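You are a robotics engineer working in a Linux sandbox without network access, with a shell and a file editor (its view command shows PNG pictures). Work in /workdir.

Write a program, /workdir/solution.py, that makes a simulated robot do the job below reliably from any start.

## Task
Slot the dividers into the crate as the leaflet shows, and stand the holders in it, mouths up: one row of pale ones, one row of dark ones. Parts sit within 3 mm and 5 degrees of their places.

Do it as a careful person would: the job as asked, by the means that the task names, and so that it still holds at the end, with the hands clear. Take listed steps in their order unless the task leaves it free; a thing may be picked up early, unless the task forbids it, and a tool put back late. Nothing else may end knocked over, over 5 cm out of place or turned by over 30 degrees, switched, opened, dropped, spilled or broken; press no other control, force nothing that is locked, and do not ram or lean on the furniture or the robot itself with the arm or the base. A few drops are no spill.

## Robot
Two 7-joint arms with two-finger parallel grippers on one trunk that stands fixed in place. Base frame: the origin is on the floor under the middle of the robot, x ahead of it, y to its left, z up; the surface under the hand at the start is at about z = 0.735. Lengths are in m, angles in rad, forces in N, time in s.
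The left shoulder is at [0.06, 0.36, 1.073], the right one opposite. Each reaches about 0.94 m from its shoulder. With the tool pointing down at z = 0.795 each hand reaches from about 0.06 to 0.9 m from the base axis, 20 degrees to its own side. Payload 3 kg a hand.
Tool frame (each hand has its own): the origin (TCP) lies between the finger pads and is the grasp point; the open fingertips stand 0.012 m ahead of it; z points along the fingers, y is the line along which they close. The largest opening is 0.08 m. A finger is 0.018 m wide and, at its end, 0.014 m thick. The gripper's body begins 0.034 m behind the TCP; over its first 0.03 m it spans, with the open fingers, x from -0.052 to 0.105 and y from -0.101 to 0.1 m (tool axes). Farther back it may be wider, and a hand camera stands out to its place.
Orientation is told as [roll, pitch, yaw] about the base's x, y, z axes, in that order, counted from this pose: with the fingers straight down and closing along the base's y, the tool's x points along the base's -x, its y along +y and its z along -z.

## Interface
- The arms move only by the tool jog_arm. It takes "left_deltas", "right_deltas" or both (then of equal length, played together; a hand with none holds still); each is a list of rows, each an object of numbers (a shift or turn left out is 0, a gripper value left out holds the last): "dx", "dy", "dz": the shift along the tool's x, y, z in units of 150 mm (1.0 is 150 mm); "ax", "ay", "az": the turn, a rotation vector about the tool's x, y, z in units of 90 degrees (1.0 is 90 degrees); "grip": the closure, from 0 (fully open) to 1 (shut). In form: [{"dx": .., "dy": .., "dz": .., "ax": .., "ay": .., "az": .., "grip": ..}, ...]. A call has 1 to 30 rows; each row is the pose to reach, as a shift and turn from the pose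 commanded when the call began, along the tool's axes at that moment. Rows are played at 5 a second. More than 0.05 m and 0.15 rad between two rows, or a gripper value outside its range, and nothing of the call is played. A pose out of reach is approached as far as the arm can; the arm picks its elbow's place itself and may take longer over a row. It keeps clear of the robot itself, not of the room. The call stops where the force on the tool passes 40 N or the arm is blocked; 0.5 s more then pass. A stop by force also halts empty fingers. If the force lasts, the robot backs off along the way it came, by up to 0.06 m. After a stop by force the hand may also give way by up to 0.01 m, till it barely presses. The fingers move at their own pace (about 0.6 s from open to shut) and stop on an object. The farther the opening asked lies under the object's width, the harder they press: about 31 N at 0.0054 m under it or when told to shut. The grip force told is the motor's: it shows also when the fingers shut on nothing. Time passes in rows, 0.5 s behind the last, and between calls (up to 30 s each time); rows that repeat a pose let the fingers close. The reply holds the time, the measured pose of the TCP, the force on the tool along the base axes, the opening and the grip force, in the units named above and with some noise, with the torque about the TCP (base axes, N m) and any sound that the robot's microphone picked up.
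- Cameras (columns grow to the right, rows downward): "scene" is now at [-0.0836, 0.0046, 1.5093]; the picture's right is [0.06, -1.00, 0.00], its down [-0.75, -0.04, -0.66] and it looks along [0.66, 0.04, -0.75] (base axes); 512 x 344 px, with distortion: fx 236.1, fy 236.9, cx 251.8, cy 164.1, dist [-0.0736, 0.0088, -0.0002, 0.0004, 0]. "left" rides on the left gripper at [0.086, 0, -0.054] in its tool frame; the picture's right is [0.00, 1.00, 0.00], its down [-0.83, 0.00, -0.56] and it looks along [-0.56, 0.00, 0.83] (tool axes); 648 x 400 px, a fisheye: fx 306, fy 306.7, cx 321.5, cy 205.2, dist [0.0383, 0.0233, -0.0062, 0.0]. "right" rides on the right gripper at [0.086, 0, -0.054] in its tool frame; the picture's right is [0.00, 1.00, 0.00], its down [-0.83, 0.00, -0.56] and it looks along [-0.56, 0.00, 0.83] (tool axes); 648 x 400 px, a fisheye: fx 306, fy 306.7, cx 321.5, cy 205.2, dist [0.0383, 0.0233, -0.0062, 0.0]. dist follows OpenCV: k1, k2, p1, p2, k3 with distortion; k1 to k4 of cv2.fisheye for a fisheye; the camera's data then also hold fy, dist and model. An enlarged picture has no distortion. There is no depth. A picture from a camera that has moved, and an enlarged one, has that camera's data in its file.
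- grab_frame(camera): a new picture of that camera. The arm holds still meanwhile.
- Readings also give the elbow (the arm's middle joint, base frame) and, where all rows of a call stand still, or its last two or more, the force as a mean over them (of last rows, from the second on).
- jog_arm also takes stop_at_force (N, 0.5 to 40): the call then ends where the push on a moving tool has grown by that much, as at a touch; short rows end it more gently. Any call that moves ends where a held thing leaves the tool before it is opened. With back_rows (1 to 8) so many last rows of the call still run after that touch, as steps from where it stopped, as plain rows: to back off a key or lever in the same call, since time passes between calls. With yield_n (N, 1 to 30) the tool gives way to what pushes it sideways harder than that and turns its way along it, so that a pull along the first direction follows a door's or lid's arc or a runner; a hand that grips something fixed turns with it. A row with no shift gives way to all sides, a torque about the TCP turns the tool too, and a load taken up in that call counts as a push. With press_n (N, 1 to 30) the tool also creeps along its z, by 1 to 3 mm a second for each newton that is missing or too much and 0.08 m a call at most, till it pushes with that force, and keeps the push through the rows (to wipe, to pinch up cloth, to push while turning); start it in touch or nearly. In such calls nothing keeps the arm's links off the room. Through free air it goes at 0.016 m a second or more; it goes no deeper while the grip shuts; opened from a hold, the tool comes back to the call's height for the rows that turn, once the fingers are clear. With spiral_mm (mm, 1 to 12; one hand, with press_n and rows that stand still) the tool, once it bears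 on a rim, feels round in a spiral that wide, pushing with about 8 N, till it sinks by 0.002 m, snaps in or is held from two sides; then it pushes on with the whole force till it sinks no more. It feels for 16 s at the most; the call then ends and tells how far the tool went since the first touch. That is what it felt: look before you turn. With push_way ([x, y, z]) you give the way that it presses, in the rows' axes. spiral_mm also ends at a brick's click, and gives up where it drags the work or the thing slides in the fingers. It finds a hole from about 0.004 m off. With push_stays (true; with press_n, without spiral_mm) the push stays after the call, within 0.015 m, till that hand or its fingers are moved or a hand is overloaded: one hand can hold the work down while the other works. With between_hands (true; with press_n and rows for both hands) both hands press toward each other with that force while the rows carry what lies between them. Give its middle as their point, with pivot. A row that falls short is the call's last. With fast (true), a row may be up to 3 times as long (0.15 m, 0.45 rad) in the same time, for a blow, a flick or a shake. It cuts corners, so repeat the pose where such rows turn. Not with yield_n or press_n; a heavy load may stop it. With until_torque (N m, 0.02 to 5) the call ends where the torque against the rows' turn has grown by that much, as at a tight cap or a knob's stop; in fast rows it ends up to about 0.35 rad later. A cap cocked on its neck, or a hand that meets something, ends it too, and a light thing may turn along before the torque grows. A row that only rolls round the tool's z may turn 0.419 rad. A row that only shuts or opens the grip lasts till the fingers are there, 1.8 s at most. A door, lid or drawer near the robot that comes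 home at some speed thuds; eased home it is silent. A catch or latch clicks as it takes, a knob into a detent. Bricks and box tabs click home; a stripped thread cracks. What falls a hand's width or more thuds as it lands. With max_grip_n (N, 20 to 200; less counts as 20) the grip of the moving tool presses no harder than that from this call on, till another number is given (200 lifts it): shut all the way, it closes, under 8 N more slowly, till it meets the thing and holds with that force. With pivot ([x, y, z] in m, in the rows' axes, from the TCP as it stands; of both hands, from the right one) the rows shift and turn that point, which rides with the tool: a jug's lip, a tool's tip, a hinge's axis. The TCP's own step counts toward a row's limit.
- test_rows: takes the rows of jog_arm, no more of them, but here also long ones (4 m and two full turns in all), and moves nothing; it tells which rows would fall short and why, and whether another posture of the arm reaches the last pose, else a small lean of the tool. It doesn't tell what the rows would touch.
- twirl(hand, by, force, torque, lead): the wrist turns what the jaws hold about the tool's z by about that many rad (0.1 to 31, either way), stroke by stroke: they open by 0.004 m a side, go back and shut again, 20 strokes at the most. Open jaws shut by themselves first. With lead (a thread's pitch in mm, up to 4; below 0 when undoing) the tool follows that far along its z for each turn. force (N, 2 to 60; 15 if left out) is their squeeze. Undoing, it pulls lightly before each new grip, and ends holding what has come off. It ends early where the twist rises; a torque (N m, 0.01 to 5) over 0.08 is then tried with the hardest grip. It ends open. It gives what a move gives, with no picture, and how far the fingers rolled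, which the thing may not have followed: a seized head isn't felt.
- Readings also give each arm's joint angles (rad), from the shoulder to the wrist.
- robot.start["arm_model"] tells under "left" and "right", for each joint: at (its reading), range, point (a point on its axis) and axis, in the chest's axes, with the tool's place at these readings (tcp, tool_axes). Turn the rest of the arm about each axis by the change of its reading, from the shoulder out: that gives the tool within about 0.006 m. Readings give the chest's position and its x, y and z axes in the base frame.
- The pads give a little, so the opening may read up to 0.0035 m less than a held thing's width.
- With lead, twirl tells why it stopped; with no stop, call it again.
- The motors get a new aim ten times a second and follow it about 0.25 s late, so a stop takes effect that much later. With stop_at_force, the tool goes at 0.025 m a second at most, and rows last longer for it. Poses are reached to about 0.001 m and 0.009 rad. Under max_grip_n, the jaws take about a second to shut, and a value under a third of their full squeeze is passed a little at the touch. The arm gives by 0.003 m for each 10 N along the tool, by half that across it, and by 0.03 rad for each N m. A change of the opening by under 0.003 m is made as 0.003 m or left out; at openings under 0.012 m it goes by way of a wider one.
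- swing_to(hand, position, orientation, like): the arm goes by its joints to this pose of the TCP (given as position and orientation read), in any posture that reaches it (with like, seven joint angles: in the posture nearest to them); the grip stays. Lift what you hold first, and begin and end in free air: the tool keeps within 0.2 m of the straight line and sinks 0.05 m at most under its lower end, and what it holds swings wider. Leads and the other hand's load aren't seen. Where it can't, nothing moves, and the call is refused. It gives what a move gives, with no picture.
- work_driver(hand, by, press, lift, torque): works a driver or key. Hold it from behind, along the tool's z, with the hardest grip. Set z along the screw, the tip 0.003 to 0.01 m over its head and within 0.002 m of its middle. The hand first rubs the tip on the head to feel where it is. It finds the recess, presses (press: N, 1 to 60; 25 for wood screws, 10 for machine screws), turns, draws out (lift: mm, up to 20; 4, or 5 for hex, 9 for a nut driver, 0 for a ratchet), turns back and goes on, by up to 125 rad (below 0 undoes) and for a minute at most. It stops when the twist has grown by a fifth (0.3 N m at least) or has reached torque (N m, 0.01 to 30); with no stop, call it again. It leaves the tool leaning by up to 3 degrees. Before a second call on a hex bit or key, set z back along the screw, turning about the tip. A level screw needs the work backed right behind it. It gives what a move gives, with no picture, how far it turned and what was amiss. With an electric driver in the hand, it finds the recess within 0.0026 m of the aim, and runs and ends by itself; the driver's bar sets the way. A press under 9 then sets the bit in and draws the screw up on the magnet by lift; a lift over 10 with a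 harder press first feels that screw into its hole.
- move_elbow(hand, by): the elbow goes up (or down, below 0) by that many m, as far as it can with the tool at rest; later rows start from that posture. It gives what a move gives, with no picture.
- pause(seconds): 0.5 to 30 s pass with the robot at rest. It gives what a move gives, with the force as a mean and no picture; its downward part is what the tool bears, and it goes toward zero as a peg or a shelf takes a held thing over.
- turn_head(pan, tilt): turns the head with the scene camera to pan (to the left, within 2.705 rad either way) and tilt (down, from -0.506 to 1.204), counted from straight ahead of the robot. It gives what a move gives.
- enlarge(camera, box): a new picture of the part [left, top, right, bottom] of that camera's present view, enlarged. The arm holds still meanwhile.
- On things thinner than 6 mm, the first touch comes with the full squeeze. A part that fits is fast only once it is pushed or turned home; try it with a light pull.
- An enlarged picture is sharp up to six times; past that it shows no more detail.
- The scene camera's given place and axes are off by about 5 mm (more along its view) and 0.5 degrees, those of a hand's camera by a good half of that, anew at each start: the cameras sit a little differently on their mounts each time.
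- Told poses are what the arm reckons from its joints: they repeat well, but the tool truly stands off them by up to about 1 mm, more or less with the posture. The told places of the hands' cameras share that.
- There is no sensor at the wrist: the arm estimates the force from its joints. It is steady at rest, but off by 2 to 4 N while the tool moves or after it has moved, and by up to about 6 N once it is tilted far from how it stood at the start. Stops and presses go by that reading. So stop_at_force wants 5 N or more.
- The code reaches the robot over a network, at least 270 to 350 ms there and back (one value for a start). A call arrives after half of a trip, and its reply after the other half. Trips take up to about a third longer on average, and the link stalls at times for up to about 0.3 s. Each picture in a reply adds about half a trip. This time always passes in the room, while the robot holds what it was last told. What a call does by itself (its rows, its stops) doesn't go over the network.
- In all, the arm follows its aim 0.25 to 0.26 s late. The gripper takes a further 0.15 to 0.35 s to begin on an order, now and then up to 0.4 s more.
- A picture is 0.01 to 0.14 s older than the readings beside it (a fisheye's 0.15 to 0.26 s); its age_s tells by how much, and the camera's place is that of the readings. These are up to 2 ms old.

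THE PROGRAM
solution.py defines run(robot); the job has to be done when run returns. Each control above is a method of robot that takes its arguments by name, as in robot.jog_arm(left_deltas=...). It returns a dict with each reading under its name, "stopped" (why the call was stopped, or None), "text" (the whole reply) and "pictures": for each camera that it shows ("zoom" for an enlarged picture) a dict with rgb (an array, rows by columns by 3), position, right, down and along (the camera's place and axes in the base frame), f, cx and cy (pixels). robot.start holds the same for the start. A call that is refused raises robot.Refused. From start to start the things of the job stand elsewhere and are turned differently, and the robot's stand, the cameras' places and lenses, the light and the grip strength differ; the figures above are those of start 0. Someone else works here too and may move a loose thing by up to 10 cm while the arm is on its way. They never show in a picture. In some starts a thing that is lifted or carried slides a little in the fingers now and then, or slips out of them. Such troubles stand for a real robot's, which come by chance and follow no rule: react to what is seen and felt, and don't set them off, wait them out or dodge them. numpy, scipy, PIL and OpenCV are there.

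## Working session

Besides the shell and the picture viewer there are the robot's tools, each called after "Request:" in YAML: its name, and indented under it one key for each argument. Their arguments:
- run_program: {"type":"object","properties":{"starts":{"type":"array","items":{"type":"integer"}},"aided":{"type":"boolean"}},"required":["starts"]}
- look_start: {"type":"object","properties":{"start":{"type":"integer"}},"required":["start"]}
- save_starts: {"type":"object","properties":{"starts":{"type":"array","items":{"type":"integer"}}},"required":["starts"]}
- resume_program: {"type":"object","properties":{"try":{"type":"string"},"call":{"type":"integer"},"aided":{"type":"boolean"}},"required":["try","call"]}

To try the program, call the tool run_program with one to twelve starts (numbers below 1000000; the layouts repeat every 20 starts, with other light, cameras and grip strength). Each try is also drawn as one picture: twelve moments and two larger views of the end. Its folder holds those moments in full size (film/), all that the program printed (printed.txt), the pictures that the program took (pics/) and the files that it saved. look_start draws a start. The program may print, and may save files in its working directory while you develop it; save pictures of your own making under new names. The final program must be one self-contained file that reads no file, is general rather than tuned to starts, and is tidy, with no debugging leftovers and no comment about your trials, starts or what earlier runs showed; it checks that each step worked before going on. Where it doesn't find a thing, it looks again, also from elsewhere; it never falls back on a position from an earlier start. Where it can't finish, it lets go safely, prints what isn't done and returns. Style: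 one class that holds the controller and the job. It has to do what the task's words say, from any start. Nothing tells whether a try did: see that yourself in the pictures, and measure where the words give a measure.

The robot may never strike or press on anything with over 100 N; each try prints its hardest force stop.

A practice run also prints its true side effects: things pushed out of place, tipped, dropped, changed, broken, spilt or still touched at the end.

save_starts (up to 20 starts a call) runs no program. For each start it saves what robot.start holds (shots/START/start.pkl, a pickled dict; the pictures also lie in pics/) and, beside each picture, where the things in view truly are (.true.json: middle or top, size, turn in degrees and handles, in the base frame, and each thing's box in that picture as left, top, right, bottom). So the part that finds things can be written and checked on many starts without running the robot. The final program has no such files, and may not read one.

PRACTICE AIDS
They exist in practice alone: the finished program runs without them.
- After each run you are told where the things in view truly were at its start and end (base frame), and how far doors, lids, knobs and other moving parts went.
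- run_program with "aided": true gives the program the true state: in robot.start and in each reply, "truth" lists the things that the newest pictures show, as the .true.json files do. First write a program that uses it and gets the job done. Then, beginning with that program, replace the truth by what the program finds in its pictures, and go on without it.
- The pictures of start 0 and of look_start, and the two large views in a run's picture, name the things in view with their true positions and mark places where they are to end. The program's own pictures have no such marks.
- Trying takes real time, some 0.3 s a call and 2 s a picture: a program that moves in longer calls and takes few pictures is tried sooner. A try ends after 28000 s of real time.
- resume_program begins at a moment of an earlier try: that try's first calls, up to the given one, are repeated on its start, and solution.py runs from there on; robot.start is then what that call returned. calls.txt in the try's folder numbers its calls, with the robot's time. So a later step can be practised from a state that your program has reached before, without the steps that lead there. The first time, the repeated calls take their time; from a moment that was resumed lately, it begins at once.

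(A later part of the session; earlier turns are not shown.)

```bash
cd /workdir && sed -n 1,470p src/c_job.py
```

```text
# ------------------------------------------------------------------------ controller and job

HANDS = ("left", "right")
SIDE = {"left": 1, "right": -1}
OTHER = {"left": "right", "right": "left"}
HOLDERS = ("pale", "dark")
COUNTS = {"long": 1, "short": 3, "pale": 4, "dark": 4}        # in the leaflet's order
WORK_AREA = ((0.20, 0.95), (-0.70, 0.75))
SAFE_LEVEL = TABLE + CRATE_FLOOR + HOLDER_H + 0.02            # what is carried stays over this
FLAT = (0.01, 0.01, 0, 0, 0, 0.1)                             # leeways of a thing's pose
NEARLY_FLAT = (0.01, 0.01, 0.0005, 0.002, 0.002, 0.1)
FREE = (0.01, 0.01, 0.01, 0.1, 0.1, 0.1)
IN_FINGERS = (0.002, 0.0005, 0.002, 0.015, 0.02, 0.01)
GOOD_FIT = 0.5
PINCH_OPENING = 0.022
UNFIT = 20                                                    # a cost that rules a plan out


def symmetries(kind):
    """The turns that leave a part as it was."""
    count = 4 if kind in HOLDERS else 2
    return [turned(0, 0, 2 * np.pi * k / count) for k in range(count)]


def make_grip(pose, width, cost=0.0):
    """A way to hold a part: the tool's pose in the part's frame and the width between the pads."""
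    return Record(pose=pose, width=width, cost=cost,
                  opening=PINCH_OPENING if width < PINCH_OPENING else min(width + 0.016, MAX_OPENING))


def pinches(kind):
    """Grips from above that fit into the crate: on a holder's wall, on a divider's top edge."""
    if kind in HOLDERS:
        z = HOLDER_H - 0.017
        wall = frame((0, HOLDER_WALL / 2 - half_width(z), z), turn((TAPER, 0, 0)))
        return [make_grip(wall @ turned(0, 0, yaw) @ frame(axes=TOOL_DOWN), HOLDER_WALL)
                for yaw in (0, np.pi)]
    offsets = (0, -0.04, -0.11) if kind == "long" else (-0.02, -0.045)
    return [make_grip(frame((x, 0, BOARD_H - 0.009), TOOL_DOWN), BOARD_T, 1.5 * k)
            for k, x in enumerate(offsets)]


def rescue_grips(kind):
    """Further grips for a fallen part: across a holder at many angles; across a divider's width
    or on its bottom edge, off the middle, so that the other hand can take it over."""
    grips = []
    if kind in HOLDERS:
        for angle, z, yaw in product(np.radians((0, 25, 45, 65, 90, 115, 135)),
                                     (0.03, 0.06, 0.088), (0, np.pi)):
            back = turn((0, angle, 0))[:, 2]
            spot = z * UP + back * ((MODELS[kind].hull[0] @ back).max() - z * back[2] - 0.028)
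            if abs(spot[0]) < 0.02 and 0.015 < spot[2] < 0.102:
                axes = turn((0, angle, 0)) @ turn((0, 0, yaw)) @ TOOL_DOWN
                grips.append(make_grip(frame(spot, axes), 2 * half_width(spot[2]), 1))
        return grips
    for k, x in enumerate((0.045, 0.11) if kind == "long" else (0.06,)):
        for side, back in product((-1, 1), (0.002, 0.0085)):
            axes = np.c_[(1, 0, 0), (0, 0, side), (0, -side, 0)]
            grips.append(make_grip(frame((x, side * back, BOARD_H / 2), axes), BOARD_H, k + 100 * back))
        grips.append(make_grip(frame((x, 0, 0.009)), BOARD_T, k + 1))
    return grips


class CrateJob:
    """Drives the robot through the job and keeps track of where the things are.

    A part is "loose", "held", "placed" or "lost". A loose part that doesn't stand upright on
    the table or in its rack is astray.
    """

    def __init__(self, robot):
        self.robot = robot
        self.readings = dict(robot.start)
        self.aim = {hand: self.tool(hand) for hand in HANDS}
        self.errors = {camera: np.zeros(6) for camera in (*HANDS, "scene")}
        self.mount = {hand: inverse(self.tool(hand)) @ make_view(
            hand, robot.start["pictures"][hand], np.zeros(6)).told for hand in HANDS}
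        self.overview = make_view("scene", robot.start["pictures"]["scene"], self.errors["scene"])
        self.held = {hand: None for hand in HANDS}
        self.rest_posture = {}
        self.crate = None
        self.fixtures, self.parts, self.spots = [], [], []

    # ---- moving

    def tool(self, hand):
        axes = Rotation.from_euler("xyz", self.readings[hand + "_orientation"]).as_matrix()
        return frame(self.readings[hand + "_position"], axes @ TOOL_DOWN)

    def opening(self, hand):
        return round(self.readings[hand + "_opening"], 4)

    def shoulder(self, hand):
        return np.add(self.readings["chest position"], self.robot.start["arm_model"][hand]["point"][0])

    def wrist_middle(self, hand, position):
        """The tool's yaw at this position when the last joint is in the middle of its range."""
        x, y, _ = position - self.shoulder(hand)
        return np.arctan2(y, x) + SIDE[hand] * np.mean(self.robot.start["arm_model"][hand]["range"][6])

    def yaw_and_tilt(self, hand, pose):
        """Splits a tool pose into a yaw in the wrist's range and a tilt about a level axis."""
        _, _, z, w = Rotation.from_matrix(pose[:3, :3] @ TOOL_DOWN).as_quat()
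        centre = self.wrist_middle(hand, pose[:3, 3])
        yaw = centre + wrap(2 * np.arctan2(z, w) - centre)
        return yaw, Rotation.from_matrix(turn((0, 0, -yaw)) @ pose[:3, :3] @ TOOL_DOWN).as_rotvec()

    def strain(self, hand, pose):
        """How awkward a tool pose is for the arm; over 1 it is taken as out of reach."""
        yaw, tilt = self.yaw_and_tilt(hand, pose)
        twisted = abs(yaw - self.wrist_middle(hand, pose[:3, 3]))
        span = np.linalg.norm((pose[:3, 3] - 0.21 * pose[:3, 2] - self.shoulder(hand)) * (1, 1, 0.9))
        return max((twisted / 2.55) ** 4, (span / 0.785) ** 12, (0.22 / span) ** 4,
                   (np.linalg.norm(tilt) / 1.25) ** 2)

    def line(self, hand, start, goal, step=0.04, turn_step=0.13, ease=True):
        """Tool poses along a straight line, one for each row."""
        (yaw_a, tilt_a), (yaw_b, tilt_b) = (self.yaw_and_tilt(hand, p) for p in (start, goal))
        angle = abs(yaw_b - yaw_a) + np.linalg.norm(tilt_b - tilt_a)
        rows = max(np.linalg.norm(goal[:3, 3] - start[:3, 3]) / step, angle / turn_step)
        paces = np.ones(int(rows) + 1)
        if ease:
            paces = np.r_[0.33, 0.67, paces[1:], 0.67, 0.33]
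        return [frame(start[:3, 3] + s * (goal[:3, 3] - start[:3, 3]),
                      turn((0, 0, yaw_a + s * (yaw_b - yaw_a)))
                      @ turn(tilt_a + s * (tilt_b - tilt_a)) @ TOOL_DOWN)
                for s in np.cumsum(paces) / paces.sum()]

    def row(self, hand, pose, opening=None):
        values = untwist(inverse(self.aim[hand]) @ pose) / np.repeat((0.15, np.pi / 2), 3)
        row = dict(zip(("dx", "dy", "dz", "ax", "ay", "az"), values.tolist()))
        return row if opening is None else dict(row, grip=1 - opening / MAX_OPENING)

    def play(self, hand, poses, opening=None, **options):
        """Plays tool poses as rows. Returns whether the arm got to the last one."""
        while poses:
            angles = [np.linalg.norm(untwist(inverse(self.aim[hand]) @ p)[3:]) for p in poses[:30]]
            count = next((k for k, angle in enumerate(angles) if angle > 2.9), len(angles))
            rows = [self.row(hand, pose, opening) for pose in poses[:count]]
            goal, poses = poses[count - 1], poses[count:]
            reply = self.robot.jog_arm(**{hand + "_deltas": rows}, **options)
            self.readings.update(reply)
            miss = untwist(inverse(goal) @ self.tool(hand))
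            if reply["stopped"] or np.linalg.norm(miss[:3]) > 0.005 or np.linalg.norm(miss[3:]) > 0.04:
                self.aim[hand] = self.tool(hand)
                return False
            self.aim[hand] = goal
        return True

    def move(self, hand, goal, step=0.04, **options):
        return self.play(hand, self.line(hand, self.aim[hand], goal, step), **options)

    def rise(self, hand, by, step=0.03):
        return self.move(hand, upright(0, 0, by) @ self.aim[hand], step)

    def back_off(self, hand, by):
        return self.move(hand, self.aim[hand] @ upright(0, 0, -by), 0.02)

    def set_opening(self, hand, opening):
        self.play(hand, [self.aim[hand]] * 3, opening)

    def in_reach(self, hand, stops):
        """Asks the robot whether the hand can go from where it is through these poses."""
        stops = [self.aim[hand], *stops]
        poses = [pose for a, b in zip(stops, stops[1:]) for pose in self.line(hand, a, b, 0.3, 0.8, False)]
        try:
            reply = self.robot.test_rows(**{hand + "_deltas": [self.row(hand, p) for p in poses[:30]]})
        except self.robot.Refused:
            return False
        return "fall short" not in reply["text"]

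    def things(self, without=()):
        """Everything known to stand on the table."""
        return [thing for thing in (self.crate, *self.fixtures, *self.parts)
                if thing and thing.state in ("loose", "placed")
                and not any(thing is other for other in without)]

    def clearance(self, points, poses, without=()):
        """How near points that ride on the tool come to the table and the things on it."""
        obstacles = np.vstack([hulls(self.things(without)), [TABLE_TOP]])
        return distances(np.vstack([carry(pose, points) for pose in poses]), obstacles).min()

    def outline(self, hand):
        """Points all over the hand and its load, in the tool frame."""
        load = self.held[hand]
        points = hand_skin(round(self.opening(hand), 2))
        return np.vstack([points, carry(load.grasp, skin(load.model.hull, 0.012))]) if load else points

    def cross(self, hand, goal, opening=None):
        """Goes up, across and down to a pose in free air, round or over the leaflet."""
        start, points = self.aim[hand], self.outline(hand)
        hang = max(-(points @ pose[2, :3]).min() for pose in (start, *self.line(hand, start, goal)))
        lowest = max(SAFE_LEVEL + hang, min(start[2, 3], goal[2, 3]))
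        routes = []
        for level, back in ((lowest, 0), (lowest, 0.08), (lowest, 0.16), (lowest + 0.06, 0),
                            (max(lowest, TABLE + LEAFLET_H + hang + 0.03), 0)):
            stops = [upright(0, 0, max(0, level - p[2, 3])) @ p for p in (start, goal)]
            if back:
                stops[1:1] = [upright(-back if p[0, 3] > 0.4 + back else 0, 0, 0) @ p for p in stops]
            across = [pose for a, b in zip(stops, stops[1:]) for pose in self.line(hand, a, b, 0.03)]
            routes.append((self.clearance(points, across), [start, *stops, goal]))
            if routes[-1][0] > 0.015:
                break
        stops = max(routes, key=lambda route: route[0])[1]
        poses = [pose for a, b in zip(stops, stops[1:]) if not np.allclose(a, b, atol=1e-4)
                 for pose in self.line(hand, a, b)]
        return self.play(hand, poses + [goal], opening)

    def travel(self, hand, goal, opening=None):
        self.park(OTHER[hand])
        return self.cross(hand, goal, opening)

    def park(self, *hands):
        """Takes hands to the sides, out of the other's way and of the head camera's."""
        for hand in hands:
            yaw = -0.3 * SIDE[hand]
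            rest = frame((0.44, 0.50 * SIDE[hand], 1.12), turn((0, 0, yaw)) @ TOOL_DOWN)
            if np.allclose(self.aim[hand], rest, atol=0.02):
                continue
            there = self.cross(hand, rest)
            joints = self.readings[hand + "_joint angles"]
            posture = self.rest_posture.setdefault(hand, joints) if there else self.rest_posture.get(hand)
            if posture and np.abs(np.subtract(joints, posture)).max() > 0.7 and self.aim[hand][2, 3] > 1.05:
                try:
                    self.readings.update(self.robot.swing_to(hand=hand, position=rest[:3, 3].tolist(),
                                                             orientation=[0, 0, yaw], like=posture))
                except self.robot.Refused:
                    continue
                self.aim[hand] = self.tool(hand)

    # ---- taking pictures

    def view_of(self, camera, picture):
        view = make_view(camera, picture, self.errors[camera])
        solids = []
        for hand in HANDS:
            if hand == camera:
                view.tool, view.opening = view.told @ inverse(self.mount[hand]), self.opening(hand)
                gripper = carry(view.tool, hand_solids(view.opening))
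                solids += [gripper[0], *gripper[4:]]
            else:
                tool, elbow = self.tool(hand), np.array(self.readings[hand + "_elbow"])
                solids += [*carry(tool, hand_solids(self.opening(hand))),
                           beam(self.shoulder(hand), elbow, 0.065),
                           beam(elbow, carry(tool, (0, 0, -0.21)), 0.06)]
        view.hands = np.array(solids)
        return view

    def look(self, camera):
        return self.view_of(camera, self.robot.grab_frame(camera=camera)["pictures"][camera])

    def zoom(self, point, width):
        """An enlarged picture of the head camera round a point; `width` is in its pixels."""
        rows, columns = self.overview.lit.shape
        size = np.array([width, width * rows / columns])
        corner = np.clip(project(self.overview, point) - size / 2, 0, (columns, rows) - size)
        box = [int(value) for value in (*corner, *(corner + size))]
        return self.view_of("scene", self.robot.enlarge(camera="scene", box=box)["pictures"]["zoom"])

    def zoom_on(self, thing):
        return self.zoom(carry(thing.pose, middle(thing.model)), 110)

    def look_around(self):
        """Pictures of the whole work area, from the head and from the parked hands."""
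        self.park(*HANDS)
        return ([self.zoom((x, y, TABLE + 0.08), 150) for x, y in product((0.4, 0.7), (-0.43, 0.02, 0.47))]
                + [self.look(hand) for hand in HANDS])

    def study(self, hand, centre, yaws):
        """Pictures of a spot on the table, taken by a hand from several sides."""
        views = []
        for yaw in yaws:
            poses = [upright(centre[0] - back, centre[1], TABLE + 0.27, yaw) @ frame((-0.04, 0, 0), TOOL_DOWN)
                     for back in np.arange(0, 0.3, 0.03)]
            for pose in poses:
                if self.strain(hand, pose) < 1 and self.clearance(self.outline(hand), [pose]) > 0.03:
                    self.travel(hand, pose, MAX_OPENING)
                    views.append(self.look(hand))
                    break
        return views

    def study_spot(self, centre):
        """Pictures of a spot from the nearer hand and from the head."""
        hand = "left" if centre[1] > 0 else "right"
        yaw = self.wrist_middle(hand, np.array([*centre[:2], TABLE]))
        views = self.study(hand, centre, yaw + SIDE[hand] * np.array([-2.0, 0, 2.0]))
        self.park(*HANDS)
        return views + [self.zoom((*centre[:2], TABLE + 0.05), 150)]

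    # ---- finding and measuring things

    @staticmethod
    def new_thing(kind, pose):
        return Record(kind=kind, model=MODELS[kind], pose=pose, state="loose", astray=False,
                      score=0.0, place=None, grip=None, grasp=None, failures=[])

    def stands_free(self, thing, pose):
        """Whether a thing at this pose would keep out of the other things."""
        points = skin(thing.model.hull, 0.006)
        inner = points + np.clip(middle(thing.model) - points, -0.003, 0.003)
        return distances(carry(pose, inner), self.hiding(thing)).min() > -0.001

    def hiding(self, thing):
        """The solids that may hide a thing: all other things, the held ones included."""
        return hulls(self.things([thing]) + [load for load in self.held.values()
                                             if load and load is not thing])

    def colour_of(self, views, holder):
        ring = np.array([(s * (MOUTH - 0.003), t, HOLDER_H - RIM_SAG + 0.001) for s in (-1, 1)
                         for t in np.linspace(-0.012, 0.012, 7)])
        rim = carry(holder.pose, np.vstack([ring, ring[:, [1, 0, 2]]]))
        return "pale" if tone(views, rim, self.hiding(holder)).mean() > 105 else "dark"

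    def standing(self, views, kind, region, yaws=None, count=8, step=0.0015):
        """Fitted guesses at where things of this kind stand upright in a region, the best first."""
        model = MODELS[kind]
        z = TABLE + RACK_FLOOR * (kind in ("long", "short"))
        if yaws is None:
            yaws = np.arange(0, 90, 3) if kind in HOLDERS else np.arange(0, 180, 1.5)
        found = []
        for _, x, y, yaw in search(views, model.points[model.top] + z * UP, model.ways[model.top],
                                   region, np.radians(yaws), count, step):
            thing = self.new_thing(kind, upright(x, y, z, yaw))
            if self.stands_free(thing, thing.pose):
                fit = fit_pose(views, model, thing.pose, self.hiding(thing), FLAT, (8, 5, 3, 2, 2))
                thing.pose, thing.score = fit.pose, fit.score
                found.append(thing)
        return sorted(found, key=lambda thing: -thing.score)

    def calibrate(self, views, things, reaches):
        """Finds the cameras' mounting errors from pictures of the same things and of the pads."""
        starts = [thing.pose for thing in things]
        hiding = [self.hiding(thing) for thing in things]
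        pads = [(Record(**{**vars(view), "hands": NO_SOLIDS}), PADS[side],
                 view.tool @ upright(0, side * view.opening / 2, 0), NO_SOLIDS)
                for view in views if view.camera in HANDS for side in PADS]

        def scenes(values):
            for error, value in zip(self.errors.values(), values[:18].reshape(3, 6)):
                error[:] = value
            for thing, start, (x, y, yaw) in zip(things, starts, values[18:].reshape(-1, 3)):
                thing.pose = start @ upright(x, y, 0, yaw)
            return pads + [(view, thing.model, thing.pose, solids)
                           for thing, solids in zip(things, hiding) for view in views]

        spread = [*(3 * [0.003] + 3 * [0.005]) * 2, *3 * [0.006], *3 * [0.009],
                  *(0.01, 0.01, 0.05) * len(things)]
        start = np.r_[np.concatenate(list(self.errors.values())), np.zeros(3 * len(things))]
        scenes(fit_edges(scenes, spread, reaches, start)[0])

    def find_crate(self, views, region):
        """Looks for the crate in a region. Its y axis is made to point away from the robot."""
        known, self.crate = self.crate, None
        found = self.standing(views, "crate", region, np.arange(-180, 0, 2), 3, 0.002)
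        self.trace("crate", found[:2])
        self.crate = found[0] if found and found[0].score > 0.3 else known
        return self.crate is not known

    def get_bearings(self):
        """Finds the crate, the leaflet and the parts, and calibrates the cameras on them."""
        views, centre = self.look_around(), ((0.33, 0.85), (-0.3, 0.35))
        self.fixtures = self.standing([self.look("scene")], "leaflet", ((0.6, 1.15), (-0.4, 0.4)),
                                      np.arange(-130, -50, 1.5), 10, 0.004)[:1]
        head = [view for view in views if view.camera == "scene"]
        if not (self.find_crate(head, centre) or self.find_crate(self.study_spot((0.5, 0.0)), centre)):
            return False
        seen_by_head = self.crate.pose[:3, 3].copy()
        close = [view for hand in HANDS for view in self.study(
            hand, seen_by_head, heading(self.crate.pose) + np.pi / 2 - SIDE[hand] * np.array([-0.2, 1.25, 2.7]))]
        self.find_crate(close, centre)
        self.calibrate(close, [self.crate], (14, 12, 10, 8, 6, 4, 3, 2))
        shift = self.crate.pose[:3, 3] - seen_by_head
        if np.linalg.norm(shift) < 0.03:
            self.errors["scene"][:3] = shift @ self.overview.told[:3, :3]
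        views = self.look_around()
        self.calibrate(views + close, [self.crate], (6, 5, 4, 3, 2, 2))
        self.trace("calibrated", self.errors, self.crate, self.fixtures)
        for kind, count in (("pale", 24), ("long", 8), ("short", 30)):
            for thing in self.standing(views, kind, WORK_AREA, count=count):
                thing.kind = self.colour_of(views, thing) if kind in HOLDERS else kind
                wanted = sum(part.kind == thing.kind for part in self.parts) < COUNTS[thing.kind]
                if wanted and thing.score > 0.45 and self.stands_free(thing, thing.pose):
                    self.parts.append(thing)
        self.calibrate(views + close, [self.crate, *self.parts], (5, 4, 3, 2, 2))
        self.trace("calibrated", self.errors, self.crate, self.parts)
        self.fixtures += [self.new_thing(part.kind + " rack", part.pose) for part in self.parts
                          if part.kind not in HOLDERS]
        xs, ys, _ = np.transpose([thing.pose[:3, 3] for thing in (self.crate, *self.parts)])
        self.spots = np.array(list(product(np.arange(xs.min(), xs[0] + 0.12, 0.02),
                                           np.arange(ys.min(), ys.max() + 0.01, 0.02), [TABLE + 0.015])))
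        for kind, count in COUNTS.items():
            for _ in range(count - sum(part.kind == kind for part in self.parts)):
                self.parts.append(self.new_thing(kind, self.crate.pose))
                self.parts[-1].state = "lost"
        return True

    def update_crate(self, views):
        """Measures the crate again, searching for it if it was moved. Returns success."""
        crate, model = self.crate, self.crate.model
        placed = [part for part in self.parts if part.state == "placed"]
        dividers = [part for part in placed if part.kind not in HOLDERS]
        for part in dividers:
            model = joined(model, part.model, part.place)

        def refine(pose):
            for part in placed:
                part.pose = pose @ inverse(crate.pose) @ part.pose
            crate.pose = pose
            others = self.things([crate, *dividers]) + [load for load in self.held.values() if load]
            return fit_pose(views, model, pose, hulls(others), NEARLY_FLAT, (8, 5, 3, 2, 2))

        before = crate.pose
        fit = refine(before)
        if fit.score < 0.6:
            x, y, _ = before[:3, 3]
            rim = crate.model.top
            for _, x, y, yaw in search(views, crate.model.points[rim] + TABLE * UP, crate.model.ways[rim],
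                                       ((x - 0.13, x + 0.13), (y - 0.13, y + 0.13)),
                                       heading(before) + np.radians(np.arange(-40, 40, 2)), 6, 0.002):
                fit = max(fit, refine(upright(x, y, TABLE, yaw)), key=lambda f: f.score)
        self.trace("crate", crate, fit.score, untwist(inverse(before) @ fit.pose))
        found = fit.score > GOOD_FIT
        refine(upright(*fit.pose[:2, 3], TABLE, heading(fit.pose)) if found else before)
        return found

    def update(self, part, views):
        """Measures a loose part again where it was last seen. Returns whether it is there."""
        fit = fit_pose(views, part.model, part.pose, self.hiding(part), FREE if part.astray else NEARLY_FLAT,
                       (8, 5, 3, 2, 2), frame(middle(part.model)))
        self.trace("update", part, fit.score, untwist(inverse(part.pose) @ fit.pose))
        if fit.score > GOOD_FIT:
            part.pose = fit.pose if part.astray else upright(*fit.pose[:2, 3], part.pose[2, 3], heading(fit.pose))
        return fit.score > GOOD_FIT

    def find_standing(self, part, views, centre, span):
        """Looks for a lost part that stands upright near a point. Returns success."""
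        for guess in self.standing(views, part.kind, [(at - span, at + span) for at in centre[:2]]):
            same = part.kind not in HOLDERS or self.colour_of(views, guess) == part.kind
            if guess.score > 0.55 and same:
                part.pose, part.state, part.astray = guess.pose, "loose", False
                self.trace("standing", guess)
                return True
        return False

    def find_fallen(self, part, views, centre):
        """Looks for a lost part in any orientation near a point. Returns success."""
        model, others, pivot = part.model, self.hiding(part), frame(middle(part.model))

        def best(poses, reaches):
            fits = [fit_pose(views, model, pose, others, FREE, reaches, pivot) for pose in poses]
            self.trace("fits", " ".join(f"{fit.score:.2f}" for fit in fits))
            return sorted((fit for fit in fits if self.stands_free(part, fit.pose)),
                          key=lambda fit: -fit.score * fit.count / (fit.count + 60))

        flips = [pivot @ turned(*vector) @ inverse(pivot) for vector in ((0, 0, 0), (np.pi, 0, 0))]
        fits = best(search_space(views, model, centre, others, 24), (10, 8, 6, 4, 3))
        fits = best([fit.pose @ flip for fit in fits[:4] for flip in flips], (8, 6, 4, 3, 2, 2))
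        if not fits or fits[0].score < GOOD_FIT:
            return False
        part.pose, part.state, part.astray = fits[0].pose, "loose", True
        self.trace("fallen", part, fits[0])
        return True

    def find_lost(self):
        """Checks all loose things, then searches for the lost ones, from near to far."""
        views = self.look_around()
        self.update_crate(views)
        for part in self.parts:
            if part.state == "loose" and not self.update(part, views):
                part.state = "lost"
```

```bash
cd /workdir && sed -n 470,930p src/c_job.py
```

```text
                part.state = "lost"
        lost = [part for part in self.parts if part.state == "lost"]
        lost = [part for part in lost if not self.find_standing(part, views, part.pose[:3, 3], 0.2)]
        for part in lost:
            last = carry(part.pose, middle(part.model))[:2]
            areas = sorted(product((0.42, 0.7), (-0.45, -0.15, 0.15, 0.45)),
                           key=lambda area: np.linalg.norm(area - last))
            for centre in (last, *areas):
                views = self.study_spot(centre)
                if self.find_standing(part, views, centre, 0.17) or self.find_fallen(part, views, centre):
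                    break
            else:
                return False
        return True

    def measure_load(self, hand, views):
        """Measures how the part lies in the fingers, where it can slide and swivel between the
        pads. Returns how far its corners have moved there since it was last measured."""
        load, tool = self.held[hand], views[0].tool
        others, clasp = hulls(self.things()), inverse(load.grip.pose)

        def refine(grasp, reaches):
            return fit_pose(views, load.model, tool @ grasp, others, IN_FINGERS, reaches, inverse(grasp))

        before = untwist(load.grasp @ load.grip.pose) * (1, 0, 1, 0, 1, 0)
        fit = refine(twist(before) @ clasp, (5, 4, 3, 2, 2))
        grasps = np.array([twist(before + (x, 0, z, 0, pitch, 0)) @ clasp for x, z, pitch in product(
            np.linspace(-0.012, 0.012, 17), np.linspace(-0.006, 0.015, 15), np.linspace(-0.3, 0.3, 25))])
        scores, pose = np.zeros(len(grasps)), tool @ load.grasp
        for view in views:
            seen = in_sight(view, carry(pose, load.model.points),
                            np.vstack([carry(pose, load.model.solids), others]))
            if seen.sum() > 10:
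                scores += scan(view, load.model, tool @ grasps, seen, 1.5)
        other = max((refine(grasps[k], (6, 4, 3, 2, 2)) for k in np.argsort(-scores)[:5]),
                    key=lambda f: f.score)
        self.trace("  fits", fit.score, other.score, untwist(inverse(tool) @ other.pose @ load.grip.pose))
        if other.score > fit.score + 0.08:
            fit = other
        if fit.score > GOOD_FIT:
            load.grasp = inverse(tool) @ fit.pose
        load.pose = tool @ load.grasp
        self.trace("load", load, fit.score, untwist(load.grasp @ load.grip.pose))
        after = untwist(load.grasp @ load.grip.pose) * (1, 0, 1, 0, 1, 0)
        corners = carry(clasp, load.model.hull[0])
        return np.abs(carry(twist(after), corners) - carry(twist(before), corners)).max()

    # ---- planning

    def free_places(self, kind):
        """The empty places for this kind in the crate's frame, from left to right."""
        if kind == "long":
            places = [upright(0, 0, CRATE_FLOOR)]
        elif kind == "short":
            places = [upright(k * PITCH, 0, CRATE_FLOOR, np.pi / 2) for k in (-1, 0, 1)]
        else:
            row = PITCH / 2 if kind == "pale" else -PITCH / 2
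            places = [upright(k * PITCH, row, CRATE_FLOOR) for k in (-1.5, -0.5, 0.5, 1.5)]
        taken = [part.place for part in self.parts if part.state == "placed"]
        return [place for place in places if not any(np.allclose(place, t) for t in taken)]

    @staticmethod
    def approach(tool):
        """Tool poses that sample the ways to and from a working pose."""
        return ([tool @ upright(0, 0, -back) for back in (0, 0.03, 0.06, 0.10)]
                + [upright(0, 0, up) @ tool for up in (0.04, 0.14)])

    def cost(self, hand, tool, grip, without):
        """The cost of gripping or letting go at a tool pose."""
        poses = self.approach(tool)
        strain = max(self.strain(hand, poses[k]) for k in (0, 3, -1))
        if strain > 1:
            return 5 * UNFIT + strain
        room = self.clearance(hand_skin(grip.opening), poses, without)
        return strain + (UNFIT - 100 * room if room < 0.003 else 200 * max(0, 0.012 - room))

    def pickups(self, part, grips, without):
        """All fit ways to take a part with one of these grips, the cheapest first."""
        plans = []
        for hand, grip, symmetry in product(HANDS, grips, symmetries(part.kind)):
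            tool = part.pose @ symmetry @ grip.pose
            cost = (self.cost(hand, tool, grip, [part, *without]) + grip.cost
                    + 2 * np.linalg.norm(tool[:3, 3] - self.shoulder(hand))
                    + sum(3 for h, failed in part.failures if h == hand and np.allclose(failed, tool, atol=0.02)))
            if cost < UNFIT:
                plans.append(Record(cost=cost, hand=hand, part=part, grip=grip, symmetry=symmetry,
                                    tools=[tool], goal=None, taker=None))
        return sorted(plans, key=lambda plan: plan.cost)

    def best_place(self, hand, part, grip, grasp, without=()):
        """(cost, place, the same place turned to suit the hand) for a part that a hand holds."""
        places = self.free_places(part.kind)[::SIDE[hand]]
        strays = hulls([p for p in self.things([part, *without]) if p.astray])
        options = []
        for (k, place), symmetry in product(enumerate(places), symmetries(part.kind)):
            pose = self.crate.pose @ place @ symmetry
            body = np.vstack([carry(upright(0, 0, z) @ pose, skin(part.model.hull, 0.01)) for z in (0, 0.06)])
            cost = self.cost(hand, pose @ inverse(grasp), grip, [part, *without]) + 3 * k
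            options.append((cost + UNFIT * (distances(body, strays).min() < 0.001), place, place @ symmetry))
            if symmetry[0, 0] < 0 and k == 0 and min(option[0] for option in options) < 1:
                break
        return min(options, key=lambda option: option[0])

    def direct_plans(self, part, without=()):
        """Plans that take a part straight into the crate."""
        plans, seen = [], []
        for plan in self.pickups(part, pinches(part.kind), without):
            if not any(hand == plan.hand and grip is plan.grip for hand, grip in seen):
                seen.append((plan.hand, plan.grip))
                cost, _, place = self.best_place(plan.hand, part, plan.grip, inverse(plan.grip.pose), without)
                plan.cost += cost
                plan.tools.append(self.crate.pose @ place @ plan.grip.pose)
                plans.append(plan)
        return [plan for plan in plans if plan.cost < UNFIT]

    def free_spots(self, part, need):
        """A few bare spots on the table; while dividers are due, well away from their work."""
        room = distances(self.spots, self.hiding(part))
        busy = [p for p in self.parts if p.kind not in HOLDERS and p.state != "placed"]
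        away = distances(self.spots, hulls(busy + [self.crate])) if busy else 0.2
        rank = (np.minimum(room, need + 0.03) + 2 * np.minimum(away, 0.15)
                - 0.08 * np.linalg.norm(self.spots[:, :2] - (0.45, part.pose[1, 3] / 2), axis=1))
        spots = []
        for k in np.argsort(-rank):
            if room[k] > need and all(np.linalg.norm(self.spots[k] - spot) > 0.08 for spot in spots):
                spots.append(self.spots[k])
        return spots[:4]

    def best_rest(self, hand, holder, grip, grasp, without=()):
        """(cost, pose) for setting a holder on the table: upright if the grip allows, else lying."""
        lying = frame((-HOLDER_H / 2, 0, FOOT), turn((0, np.pi / 2 - TAPER, 0)))
        options = [(5 * UNFIT, None)]
        for rests, need, extra in (([np.eye(4)], 0.062, 0), ([lying @ s for s in symmetries("pale")], 0.085, 6)):
            rests = [rest for rest in rests if (rest @ inverse(grasp))[2, 2] < -0.4]
            for (k, (x, y, _)), rest, yaw in product(enumerate(self.free_spots(holder, need)), rests,
                                                     np.radians(np.arange(0, 360, 45))):
                pose = upright(x, y, TABLE, yaw) @ rest
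                cost = self.cost(hand, pose @ inverse(grasp), grip, [holder, *without])
                options.append((cost + extra + 0.5 * k + pose[0, 2], pose))
        return min(options, key=lambda option: option[0])

    @staticmethod
    def meeting(hand, grip, taker):
        """A divider's pose in mid-air at which this hand's grip and the other's both come from
        their own sides."""
        ways = np.array([grip.pose[:3, 2], taker.pose[:3, 2]])
        half = np.arccos(np.clip(ways[0] @ ways[1], -1, 1)) / 2
        wanted = [(0, -side * np.sin(half), -np.cos(half)) for side in (SIDE[hand], -SIDE[hand])]
        turns = [Rotation.align_vectors([*wanted, (ahead, 0, 0)], [*ways, (1, 0, 0)]) for ahead in (-1, 1)]
        axes = min(turns, key=lambda pair: round(pair[1], 3))[0].as_matrix()
        return frame((0.48, 0, 1.03) - axes @ (grip.pose[:3, 3] + taker.pose[:3, 3]) / 2, axes)

    def rescue_plans(self, part, without=()):
        """Plans that set a holder on a bare spot, or pass a divider to the other hand."""
        grips = rescue_grips(part.kind) + (pinches(part.kind) if part.kind in HOLDERS else [])
        plans = self.pickups(part, grips, without)[:16]
        for plan in plans:
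            if part.kind in HOLDERS:
                cost, plan.goal = self.best_rest(plan.hand, part, plan.grip, inverse(plan.grip.pose), without)
            else:
                plan.taker = next(grip for grip in pinches(part.kind)
                                  if plan.grip.pose[0, 3] - grip.pose[0, 3] > 0.079)
                plan.goal = self.meeting(plan.hand, plan.grip, plan.taker)
                cost = self.best_place(OTHER[plan.hand], part, plan.taker, inverse(plan.taker.pose), without)[0]
            plan.cost += cost
            if plan.cost < UNFIT:
                plan.tools.append(plan.goal @ plan.grip.pose)
        return [plan for plan in plans if plan.cost < UNFIT]

    def clearing_plans(self, part):
        """Plans that move a loose holder out of the way of the work on this part."""
        holders = [p for p in self.parts if p.kind in HOLDERS and p.state == "loose" and p is not part]
        plans = self.direct_plans(part, holders) or (self.rescue_plans(part, holders) if part.astray else [])
        if not plans:
            return []
        plan = min(plans, key=lambda plan: plan.cost)
        swept = np.vstack([carry(pose, hand_skin(plan.grip.opening))
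                           for tool in plan.tools for pose in self.approach(tool)])
        blocking = [p for p in holders if distances(swept, hulls([p])).min() < 0.005]
        return [plan for holder in blocking or [p for p in holders if p.astray]
                for plan in self.rescue_plans(holder)]

    def next_plan(self, kind):
        """The best next move toward placing a part of this kind; parts astray come first."""
        loose = [part for part in self.parts if part.kind == kind and part.state == "loose"]
        astray, standing = ([part for part in loose if part.astray == flag] for flag in (True, False))
        for planner, parts in ((self.direct_plans, astray), (self.rescue_plans, astray),
                               (self.clearing_plans, astray), (self.direct_plans, standing),
                               (self.clearing_plans, standing), (self.rescue_plans, standing)):
            for plan in sorted((p for part in parts for p in planner(part)), key=lambda p: p.cost)[:12]:
                self.park(OTHER[plan.hand])
                pick, put = plan.tools
                stops = [self.approach(pick)[3], pick, self.approach(pick)[-1], self.approach(put)[-1], put]
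                if self.in_reach(plan.hand, stops):
                    return plan
        return None

    # ---- handling parts

    def holding(self, hand):
        """Whether the part is still in the fingers; if not, it counts as lost."""
        load = self.held[hand]
        if load and abs(self.opening(hand) - load.grip.width) > 0.004 + 0.08 * load.grip.width:
            load.pose = self.tool(hand) @ load.grasp
            self.trace("lost", load, self.opening(hand))
            load.state, self.held[hand] = "lost", None
            self.set_opening(hand, max(load.grip.opening, min(self.opening(hand) + 0.01, MAX_OPENING)))
        return self.held[hand] is not None

    def close_on(self, hand, part, grip):
        """Shuts the fingers. Returns whether they hold the part as planned."""
        self.set_opening(hand, 0)
        self.trace("gripped", part, self.opening(hand), grip.width)
        if abs(self.opening(hand) - grip.width) > 0.003 + 0.05 * grip.width:
            self.set_opening(hand, grip.opening)
            return False
        part.state, part.grip, part.grasp, self.held[hand] = "held", grip, inverse(grip.pose), part
        return True

    def pick(self, plan):
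        """Looks at the part from near, grips it and lifts it. Returns success."""
        hand, part, grip, tool = plan.hand, plan.part, plan.grip, plan.tools[0]
        part.failures.append((hand, tool))
        hover = tool @ upright(0, 0, -0.10)
        hover[2, 3] += max(0, SAFE_LEVEL - 0.01 - carry(hover, hand_skin(grip.opening))[:, 2].min())
        if not self.travel(hand, hover, grip.opening):
            return False
        views = [self.look(hand)]
        if part.astray or part.kind not in HOLDERS:
            views.append(self.zoom_on(part))
        if not self.update(part, views):
            part.state = "lost"
            return False
        goal = part.pose @ plan.symmetry @ grip.pose
        if np.abs(goal - tool).max() > 0.002 and self.cost(hand, goal, grip, [part]) > UNFIT:
            return False
        self.move(hand, goal @ upright(0, 0, -0.10 if part.astray else -0.035))
        self.move(hand, goal, 0.005, stop_at_force=8)
        short_by = np.linalg.norm(goal[:3, 3] - self.tool(hand)[:3, 3])
        self.trace("descended", short_by)
        if short_by > 0.005 or not self.close_on(hand, part, grip):
            self.back_off(hand, 0.08)
            part.state = "lost"
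            return False
        part.failures.pop()
        way = part.pose[:3, 2] if lean(part.pose) < 0.5 else UP
        self.move(hand, frame(0.06 * way) @ self.aim[hand], 0.012)
        return self.holding(hand)

    def release(self, hand, pose):
        """Opens the fingers on a part that rests at this pose, and draws the hand back."""
        load = self.held[hand]
        self.set_opening(hand, load.grip.opening)
        load.state, load.pose, self.held[hand] = "loose", pose, None
        self.back_off(hand, 0.10)

    def align(self, hand, place, height, tolerance):
        """Brings the held part exactly over its place, going by the cameras. Returns success."""
        load = self.held[hand]
        for attempt in range(6):
            if not self.holding(hand):
                return False
            view = self.look(hand)
            load.pose = view.tool @ load.grasp
            self.measure_load(hand, [view] + ([] if load.kind in HOLDERS else [self.zoom_on(load)]))
            if not self.update_crate([view]):
                self.update_crate(self.look_around())
                return False
            goal = upright(0, 0, height) @ self.crate.pose @ place @ inverse(load.grasp)
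            ends = carry(load.grasp, load.model.hull[0, :4])
            off = np.abs(carry(goal, ends) - carry(view.tool, ends))[:, :2].max()
            self.trace("off", off)
            if off < tolerance + 0.0002 * attempt:
                return True
            if off > 0.03:
                return False
            self.move(hand, goal @ inverse(view.tool) @ self.aim[hand])
        return False

    def lower(self, hand, place, levels):
        """Lowers the held part into its place, checking at each level that it hasn't shifted in
        the fingers. Returns whether it sits on the crate's floor."""
        load, over = self.held[hand], self.aim[hand]
        seat = (self.crate.pose @ place @ inverse(load.grasp))[2, 3]
        for level in levels:
            goal = upright(0, 0, seat + level - over[2, 3]) @ over
            for force in (9,) if load.kind in HOLDERS else (10, 14, 18):
                self.move(hand, goal, 0.005, stop_at_force=force)
                left = self.tool(hand)[2, 3] - seat - max(level, 0)
                self.trace("lowered", level, left, self.readings[hand + "_ft_force"])
                if left < 0.002 or not self.holding(hand):
                    break
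            if not self.holding(hand) or self.measure_load(hand, [self.look(hand)]) > 0.003 or left > 0.003:
                return False
        return True

    def put(self, hand):
        """Puts the held part into the crate. Returns success."""
        load = self.held[hand]
        high = SAFE_LEVEL - TABLE - CRATE_FLOOR
        rim = CRATE_H - CRATE_FLOOR
        stages, levels = (([(high, 0.0008)], (0.02, -0.003)) if load.kind in HOLDERS
                          else ([(high, 0.003), (rim + 0.008, 0.0005)], (rim - 0.010, -0.003)))
        for _ in range(6):
            cost, place, suited = self.best_place(hand, load, load.grip, load.grasp)
            if cost > UNFIT or not self.holding(hand):
                return False
            if all(self.travel(hand, upright(0, 0, height) @ self.crate.pose @ suited @ inverse(load.grasp))
                   and self.align(hand, suited, height, tolerance) for height, tolerance in stages[:1]):
                for height, tolerance in stages[1:]:
                    self.move(hand, upright(0, 0, height) @ self.crate.pose @ suited @ inverse(load.grasp))
                if (all(self.align(hand, suited, *stage) for stage in stages[1:])
                        and self.lower(hand, suited, levels)):
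                    self.release(hand, self.crate.pose @ suited)
                    load.state, load.place, load.astray = "placed", place, False
                    view = self.look(hand)
                    self.update_crate([view])
                    return self.check(load, [view])
                self.rise(hand, 0.07, 0.01)
        return False

    def set_down(self, hand, goal):
        """Sets the held part down at a pose outside the crate."""
        load = self.held[hand]
        high = upright(0, 0, SAFE_LEVEL - TABLE) @ goal
        self.travel(hand, high @ inverse(load.grasp))
        if self.holding(hand):
            self.measure_load(hand, [self.look(hand)])
            self.move(hand, high @ inverse(load.grasp))
            self.move(hand, upright(0, 0, -0.004) @ goal @ inverse(load.grasp), 0.005, stop_at_force=8)
        if self.holding(hand):
            self.trace("set down", untwist(inverse(goal) @ self.tool(hand) @ load.grasp))
            self.release(hand, goal)
            load.astray = lean(goal) > 0.1
            if not self.update(load, [self.look(hand)]):
                load.state = "lost"

    def hand_over(self, plan):
        """Passes the held divider to the other hand. Returns success."""
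        giver, taker, part = plan.hand, OTHER[plan.hand], plan.part
        if not (self.travel(giver, plan.tools[1]) and self.holding(giver)):
            return False
        part.pose, part.astray = self.tool(giver) @ part.grasp, True
        if not self.cross(taker, part.pose @ plan.taker.pose @ upright(0, 0, -0.08), plan.taker.opening):
            return False
        views = [self.look(giver), self.look(taker), self.zoom_on(part)]
        self.measure_load(giver, views)
        self.update(part, [views[1], views[0], views[2]])
        goal = part.pose @ plan.taker.pose
        self.move(taker, goal @ upright(0, 0, -0.035))
        self.move(taker, goal, 0.005, stop_at_force=8)
        opening = part.grip.opening
        if not (self.holding(giver) and self.close_on(taker, part, plan.taker)):
            self.back_off(taker, 0.08)
            return False
        self.held[giver] = None
        self.set_opening(giver, opening)
        self.back_off(giver, 0.08)
        return self.holding(taker)

    def let_go(self, hand):
        """Sets down what the hand still holds: a holder on a bare spot, a divider in its rack."""
        if not self.holding(hand):
            return
        load = self.held[hand]
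        if load.kind in HOLDERS:
            goal = self.best_rest(hand, load, load.grip, load.grasp)[1]
        else:
            racks = [rack.pose @ symmetry for rack in self.fixtures for symmetry in symmetries(load.kind)
                     if rack.kind == load.kind + " rack" and self.stands_free(load, rack.pose)]
            goal = min(racks, default=None,
                       key=lambda pose: self.cost(hand, pose @ inverse(load.grasp), load.grip, [load]))
        if goal is None or self.cost(hand, goal @ inverse(load.grasp), load.grip, [load]) > UNFIT:
            x, y, _ = (self.free_spots(load, 0.05) or [load.pose[:3, 3]])[0]
            goal = upright(x, y, 0) @ frame(axes=self.tool(hand)[:3, :3]) @ load.grasp
            goal[2, 3] += TABLE - carry(goal, load.model.hull[0])[:, 2].min()
        self.set_down(hand, goal)

    def check(self, part, views):
        """Whether a placed part sits in its place. If not, it is loose or lost again."""
        place = self.crate.pose @ part.place
        pivot = frame(middle(part.model))
        fit = fit_pose(views, part.model, part.pose, self.hiding(part),
                       (0.003, 0.003, 0.004, 0.03, 0.03, 0.05), pivot=pivot)
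        miss = min((untwist(inverse(place @ symmetry @ pivot) @ fit.pose @ pivot)
                    for symmetry in symmetries(part.kind)), key=np.linalg.norm)
        self.trace("check", part, fit.score, miss)
        if fit.score < GOOD_FIT:
            part.state = "lost"
        elif np.linalg.norm(miss[:3]) > 0.0025 or np.linalg.norm(miss[3:]) > np.radians(3.5):
            part.state, part.pose, part.astray = "loose", fit.pose, True
        return part.state == "placed"

    def inspect(self, kinds):
        """Looks at the placed parts of these kinds from two sides. Returns whether all sit well."""
        hand = max(HANDS, key=lambda h: -abs(self.aim[h][1, 3] - self.crate.pose[1, 3]))
        yaw = heading(self.crate.pose) + np.pi / 2
        views = self.study(hand, self.crate.pose[:3, 3], yaw - SIDE[hand] * np.array([-0.5, 1.0]))
        if not views or not self.update_crate(views):
            views = self.look_around()
            self.update_crate(views)
        return all([self.check(part, views) for part in self.parts
                    if part.kind in kinds and part.state == "placed"])

    # ---- the job

    def trace(self, *items):
        pass

    def carry_out(self, plan):
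        hand = plan.hand
        if self.pick(plan):
            if plan.taker:
                if self.hand_over(plan):
                    self.put(OTHER[hand])
            elif plan.goal is None:
                self.put(hand)
            else:
                self.set_down(hand, plan.goal)
        for hand in HANDS:
            self.let_go(hand)

    def fill(self, kinds):
        """Places all parts of these kinds, kind after kind, and inspects them. Returns success."""
        for _ in range(40):
            if any(part.state == "lost" for part in self.parts) and not self.find_lost():
                return False
            kind = next((kind for kind in kinds if self.free_places(kind)), None)
            if kind is None:
                if self.inspect(kinds):
                    return True
                continue
            plan = self.next_plan(kind)
            if plan is None:
                return False
            self.trace("plan", plan.part, plan.hand, plan.cost, plan.grip.width, "goal" * (plan.goal is not None))
            self.carry_out(plan)
        return False

    def run(self):
        done = self.get_bearings() and self.fill(("long", "short")) and self.fill(HOLDERS)
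        self.park(*HANDS)
        if done:
            print("Done: the dividers and both rows of holders are in the crate.")
        else:
            print("Not done. Still to be put into the crate:",
                  {kind: len(self.free_places(kind)) for kind in COUNTS})


def run(robot):
    CrateJob(robot).run()
```

```bash
cd /workdir && cat src/z_harness.py build.sh replay.py t9.py show.sh mont.py; ls; ls runs 2>/dev/null
```

```text
# ======== development harness (not part of the final program)
import pickle as _pickle, time as _time
class _Spy:
    def __init__(s, robot):
        s.r = robot; s.start = robot.start; s.Refused = robot.Refused; s.n = 0; s.truth = robot.start.get("truth", []); s.log = []
        s.clock = 0
    def __getattr__(s, name):
        f = getattr(s.r, name)
        def call(**k):
            out = f(**k); s.n += 1
            s.truth = out.get("truth", s.truth); s.clock = out.get("clock", s.clock)
            extra = [l for l in out["text"].split("\n") if l and not l.startswith(("clock", "left_", "right_", "chest", "head pan", "taken", "left joints", "right joints"))]
            extra = [e for e in extra if "has an f, cx" not in e and "every row" not in e and "as was asked" not in e]
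            if extra: print(f"   [{s.n}] TEXT", [e.split("; the commanded")[0] for e in extra])
            s.log.append((name, k, {a: b for a, b in out.items() if a != "text"}))
            return out
        return call
_NAMES = {"crate": "carrying crate", "long": "long divider", "short": "short divider", "pale": "bare holder", "dark": "stained holder", "leaflet": "leaflet"}
_HH = {"crate": .035, "long": .029, "short": .029, "pale": .059, "dark": .059, "leaflet": .1325}
def _fmt(job, x):
    if isinstance(x, Record) and hasattr(x, "kind"):
        if "rack" in x.kind: return x.kind
        c = carry(x.pose, (0, 0, _HH[x.kind])); t = [t for t in job.robot.truth if t["name"] == _NAMES[x.kind]]
        s = f"{x.kind}({c[0]:.3f},{c[1]:.3f},{c[2]:.3f} y{np.degrees(heading(x.pose)):.1f} l{np.degrees(lean(x.pose)):.1f} s{x.score:.2f}" + (f" b{x.bright:.0f}" if hasattr(x, "bright") else "")
        if t:
            t = min(t, key=lambda t: np.linalg.norm(c - t["centre"])); d = (c - t["centre"]) * 1000
            s += f" err {d[0]:.1f},{d[1]:.1f},{d[2]:.1f} {wrap(np.degrees(heading(x.pose)) - t['yaw'], 90 if x.kind in HOLDERS else 180):.1f}d t{t['tilt']}"
        return s + ")"
    if isinstance(x, Record) and hasattr(x, "count"): return f"fit[s{x.score:.2f} n{x.count:.0f} e{np.round(x.errors * 1000, 1).tolist()}]"
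    if isinstance(x, np.ndarray): return "m" + str(np.round(x * 1000, 1).tolist())
    if isinstance(x, dict): return str({k: _fmt(job, v) for k, v in x.items()})
    if isinstance(x, list) and x and isinstance(x[0], Record): return "".join("\n      " + _fmt(job, v) for v in x)
    if isinstance(x, float): return f"{x:.4f}"
    return str(x)[:40] if items_short(x) else str(x)
def items_short(x): return isinstance(x, str) and x.startswith("stopped")
def _trace(job, *items):
    print(f"[{job.robot.n} {job.robot.clock:.0f}s]", *[_fmt(job, x) for x in items], flush=True)
    if items[0] in ("truth", "lost"):
        print("   TRUTH", [(t["name"][:5], t["centre"], t["yaw"], t["tilt"]) for t in job.robot.truth if t["tilt"]])
CrateJob.trace = _trace
def run(robot):
    spy = _Spy(robot); t0 = _time.time(); c0 = _time.process_time()
    job = CrateJob(spy)
    try:
        job.run()
    finally:
        print("real", round(_time.time() - t0), "cpu", round(_time.process_time() - c0), "calls", spy.n)
        for l in spy.log:
            for p in l[2].get("pictures", {}).values(): p["rgb"] = cv2.imencode(".png", p["rgb"])[1]
        print(" " * 2500)
        _pickle.dump((robot.start, spy.log), open("log.pkl", "wb"))
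#!/bin/bash
cd /workdir; cat src/a_geom.py src/b_vision.py src/c_job.py src/z_harness.py > solution.py; python3 -c "import solution"
"""Offline replay: runs the current code against a logged run as long as the call names agree."""
import pickle, sys, cv2, numpy as np, importlib
np.set_printoptions(precision=4,suppress=True,linewidth=200)
import solution as S
from mont import mont
def load(run):
    import glob
    d=glob.glob(f'/workdir/runs/{run}*')[0]
    start,log=pickle.load(open(d+'/log.pkl','rb'))
    return start,log
def decoded(reply):
    r=dict(reply); r['text']=''
    r['pictures']={k:dict(p,rgb=cv2.imdecode(p['rgb'],1) if p['rgb'].ndim<3 else p['rgb']) for k,p in reply['pictures'].items()}
    return r
class End(Exception): pass
class Fake:
    class Refused(Exception): pass
    def __init__(s,run,upto=10**9):
        s.start,s.log=load(run); s.k=0; s.upto=upto
    def __getattr__(s,name):
        def call(**kw):
            if s.k>=min(len(s.log),s.upto) or s.log[s.k][0]!=name: raise End((s.k,name))
            s.k+=1
            return decoded(s.log[s.k-1][2])
        return call
def job(run,upto=10**9):
    return S.CrateJob(S._Spy(Fake(run,upto)))
def draw(view,items,scale=2,others=np.zeros((0,8,3))):
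    im=cv2.resize(view.lens['rgb'],None,fx=scale,fy=scale,interpolation=cv2.INTER_CUBIC)
    for model,pose in items:
        P=S.carry(pose,model.points); s=S.in_sight(view,P,np.vstack([S.carry(pose,model.solids),others]))
        for u,v in (S.project(view,P[s])+0.5)*scale-0.5: cv2.circle(im,(int(round(u*16)),int(round(v*16))),14,(0,255,255),-1,cv2.LINE_AA,4)
    return im
from replay import *
import sys,time,io,contextlib
out={}
for run in sys.argv[1:]:
    j=job(run,33); t=time.time()
    buf=io.StringIO()
    with contextlib.redirect_stdout(buf):
        j.get_bearings()
    txt=buf.getvalue().split('\n')
    import re
    errs=np.array([[float(x) for x in m] for l in txt[-14:] for m in re.findall(r'err (\S+),(\S+),\S+ (\S+)d',l)])
    print(run,round(time.time()-t),[p.state for p in j.parts].count('loose'),'min score %.2f'%min(p.score for p in j.parts),'mean',errs.mean(0).round(2),'max',np.abs(errs).max(0),{k:np.round(e*1000,1).tolist() for k,e in j.errors.items() if k!='scene'},flush=True)
    pickle.dump((j.errors,j.crate.pose,[(p.kind,p.pose) for p in j.parts]),open(f'/tmp/cal_{run}.pkl','wb'))
#!/bin/bash
# show.sh run from to [pattern-to-drop]
awk -v a=$2 -v b=$3 '{ if (match($0,/^ *\[[0-9]+/)) { n=substr($0,RSTART,RLENGTH); gsub(/[^0-9]/,"",n); cur=n+0 } if (cur>=a && cur<=b) print }' runs/$1*/printed.txt | grep -v '^ *$' | grep -vE "${4:-ZZZ}" | sed -E 's/ s0\.[0-9]+( b[0-9]+)? err/ err/; s/stopped in row ([0-9]+) \([a-z]+ hand\): the forc[e]?( on the tool changed by as much as was asked)?/stop\1/; s/ e\[[^]]*\]//g; s/, /,/g' | cut -c1-${W:-190}
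import sys
from PIL import Image
def mont(files,out,cols=2,scale=1.0,rot=()):
    ims=[Image.open(f).convert('RGB') if isinstance(f,str) else Image.fromarray(f) for f in files]
    ims=[im.rotate(180) if i in rot else im for i,im in enumerate(ims)]
    ims=[im.resize((int(im.width*scale),int(im.height*scale)),Image.LANCZOS) for im in ims]
    w=max(i.width for i in ims);h=max(i.height for i in ims)
    W=Image.new('RGB',(w*cols,h*((len(ims)+cols-1)//cols)))
    for k,i in enumerate(ims): W.paste(i,((k%cols)*w,(k//cols)*h))
    W.save(out)
if __name__=='__main__':
    mont(sys.argv[4:],sys.argv[1],int(sys.argv[2]),float(sys.argv[3]))
build.sh
cal.pkl
cam.py
dev.py
mont.py
pics
replay.py
runs
shots
show.sh
solution.py
src
start0
t1.py
t2.py
t3.py
t4.py
t5.py
t6.py
t7.py
t8.py
t9.py
tmp
002_start1
003_start0
004_start0
005_start2
006_start4
007_start4
007_start5
008_start0
008_start1
008_start2
008_start3
008_start6
008_start7
008_start8
008_start9
009_start3
```

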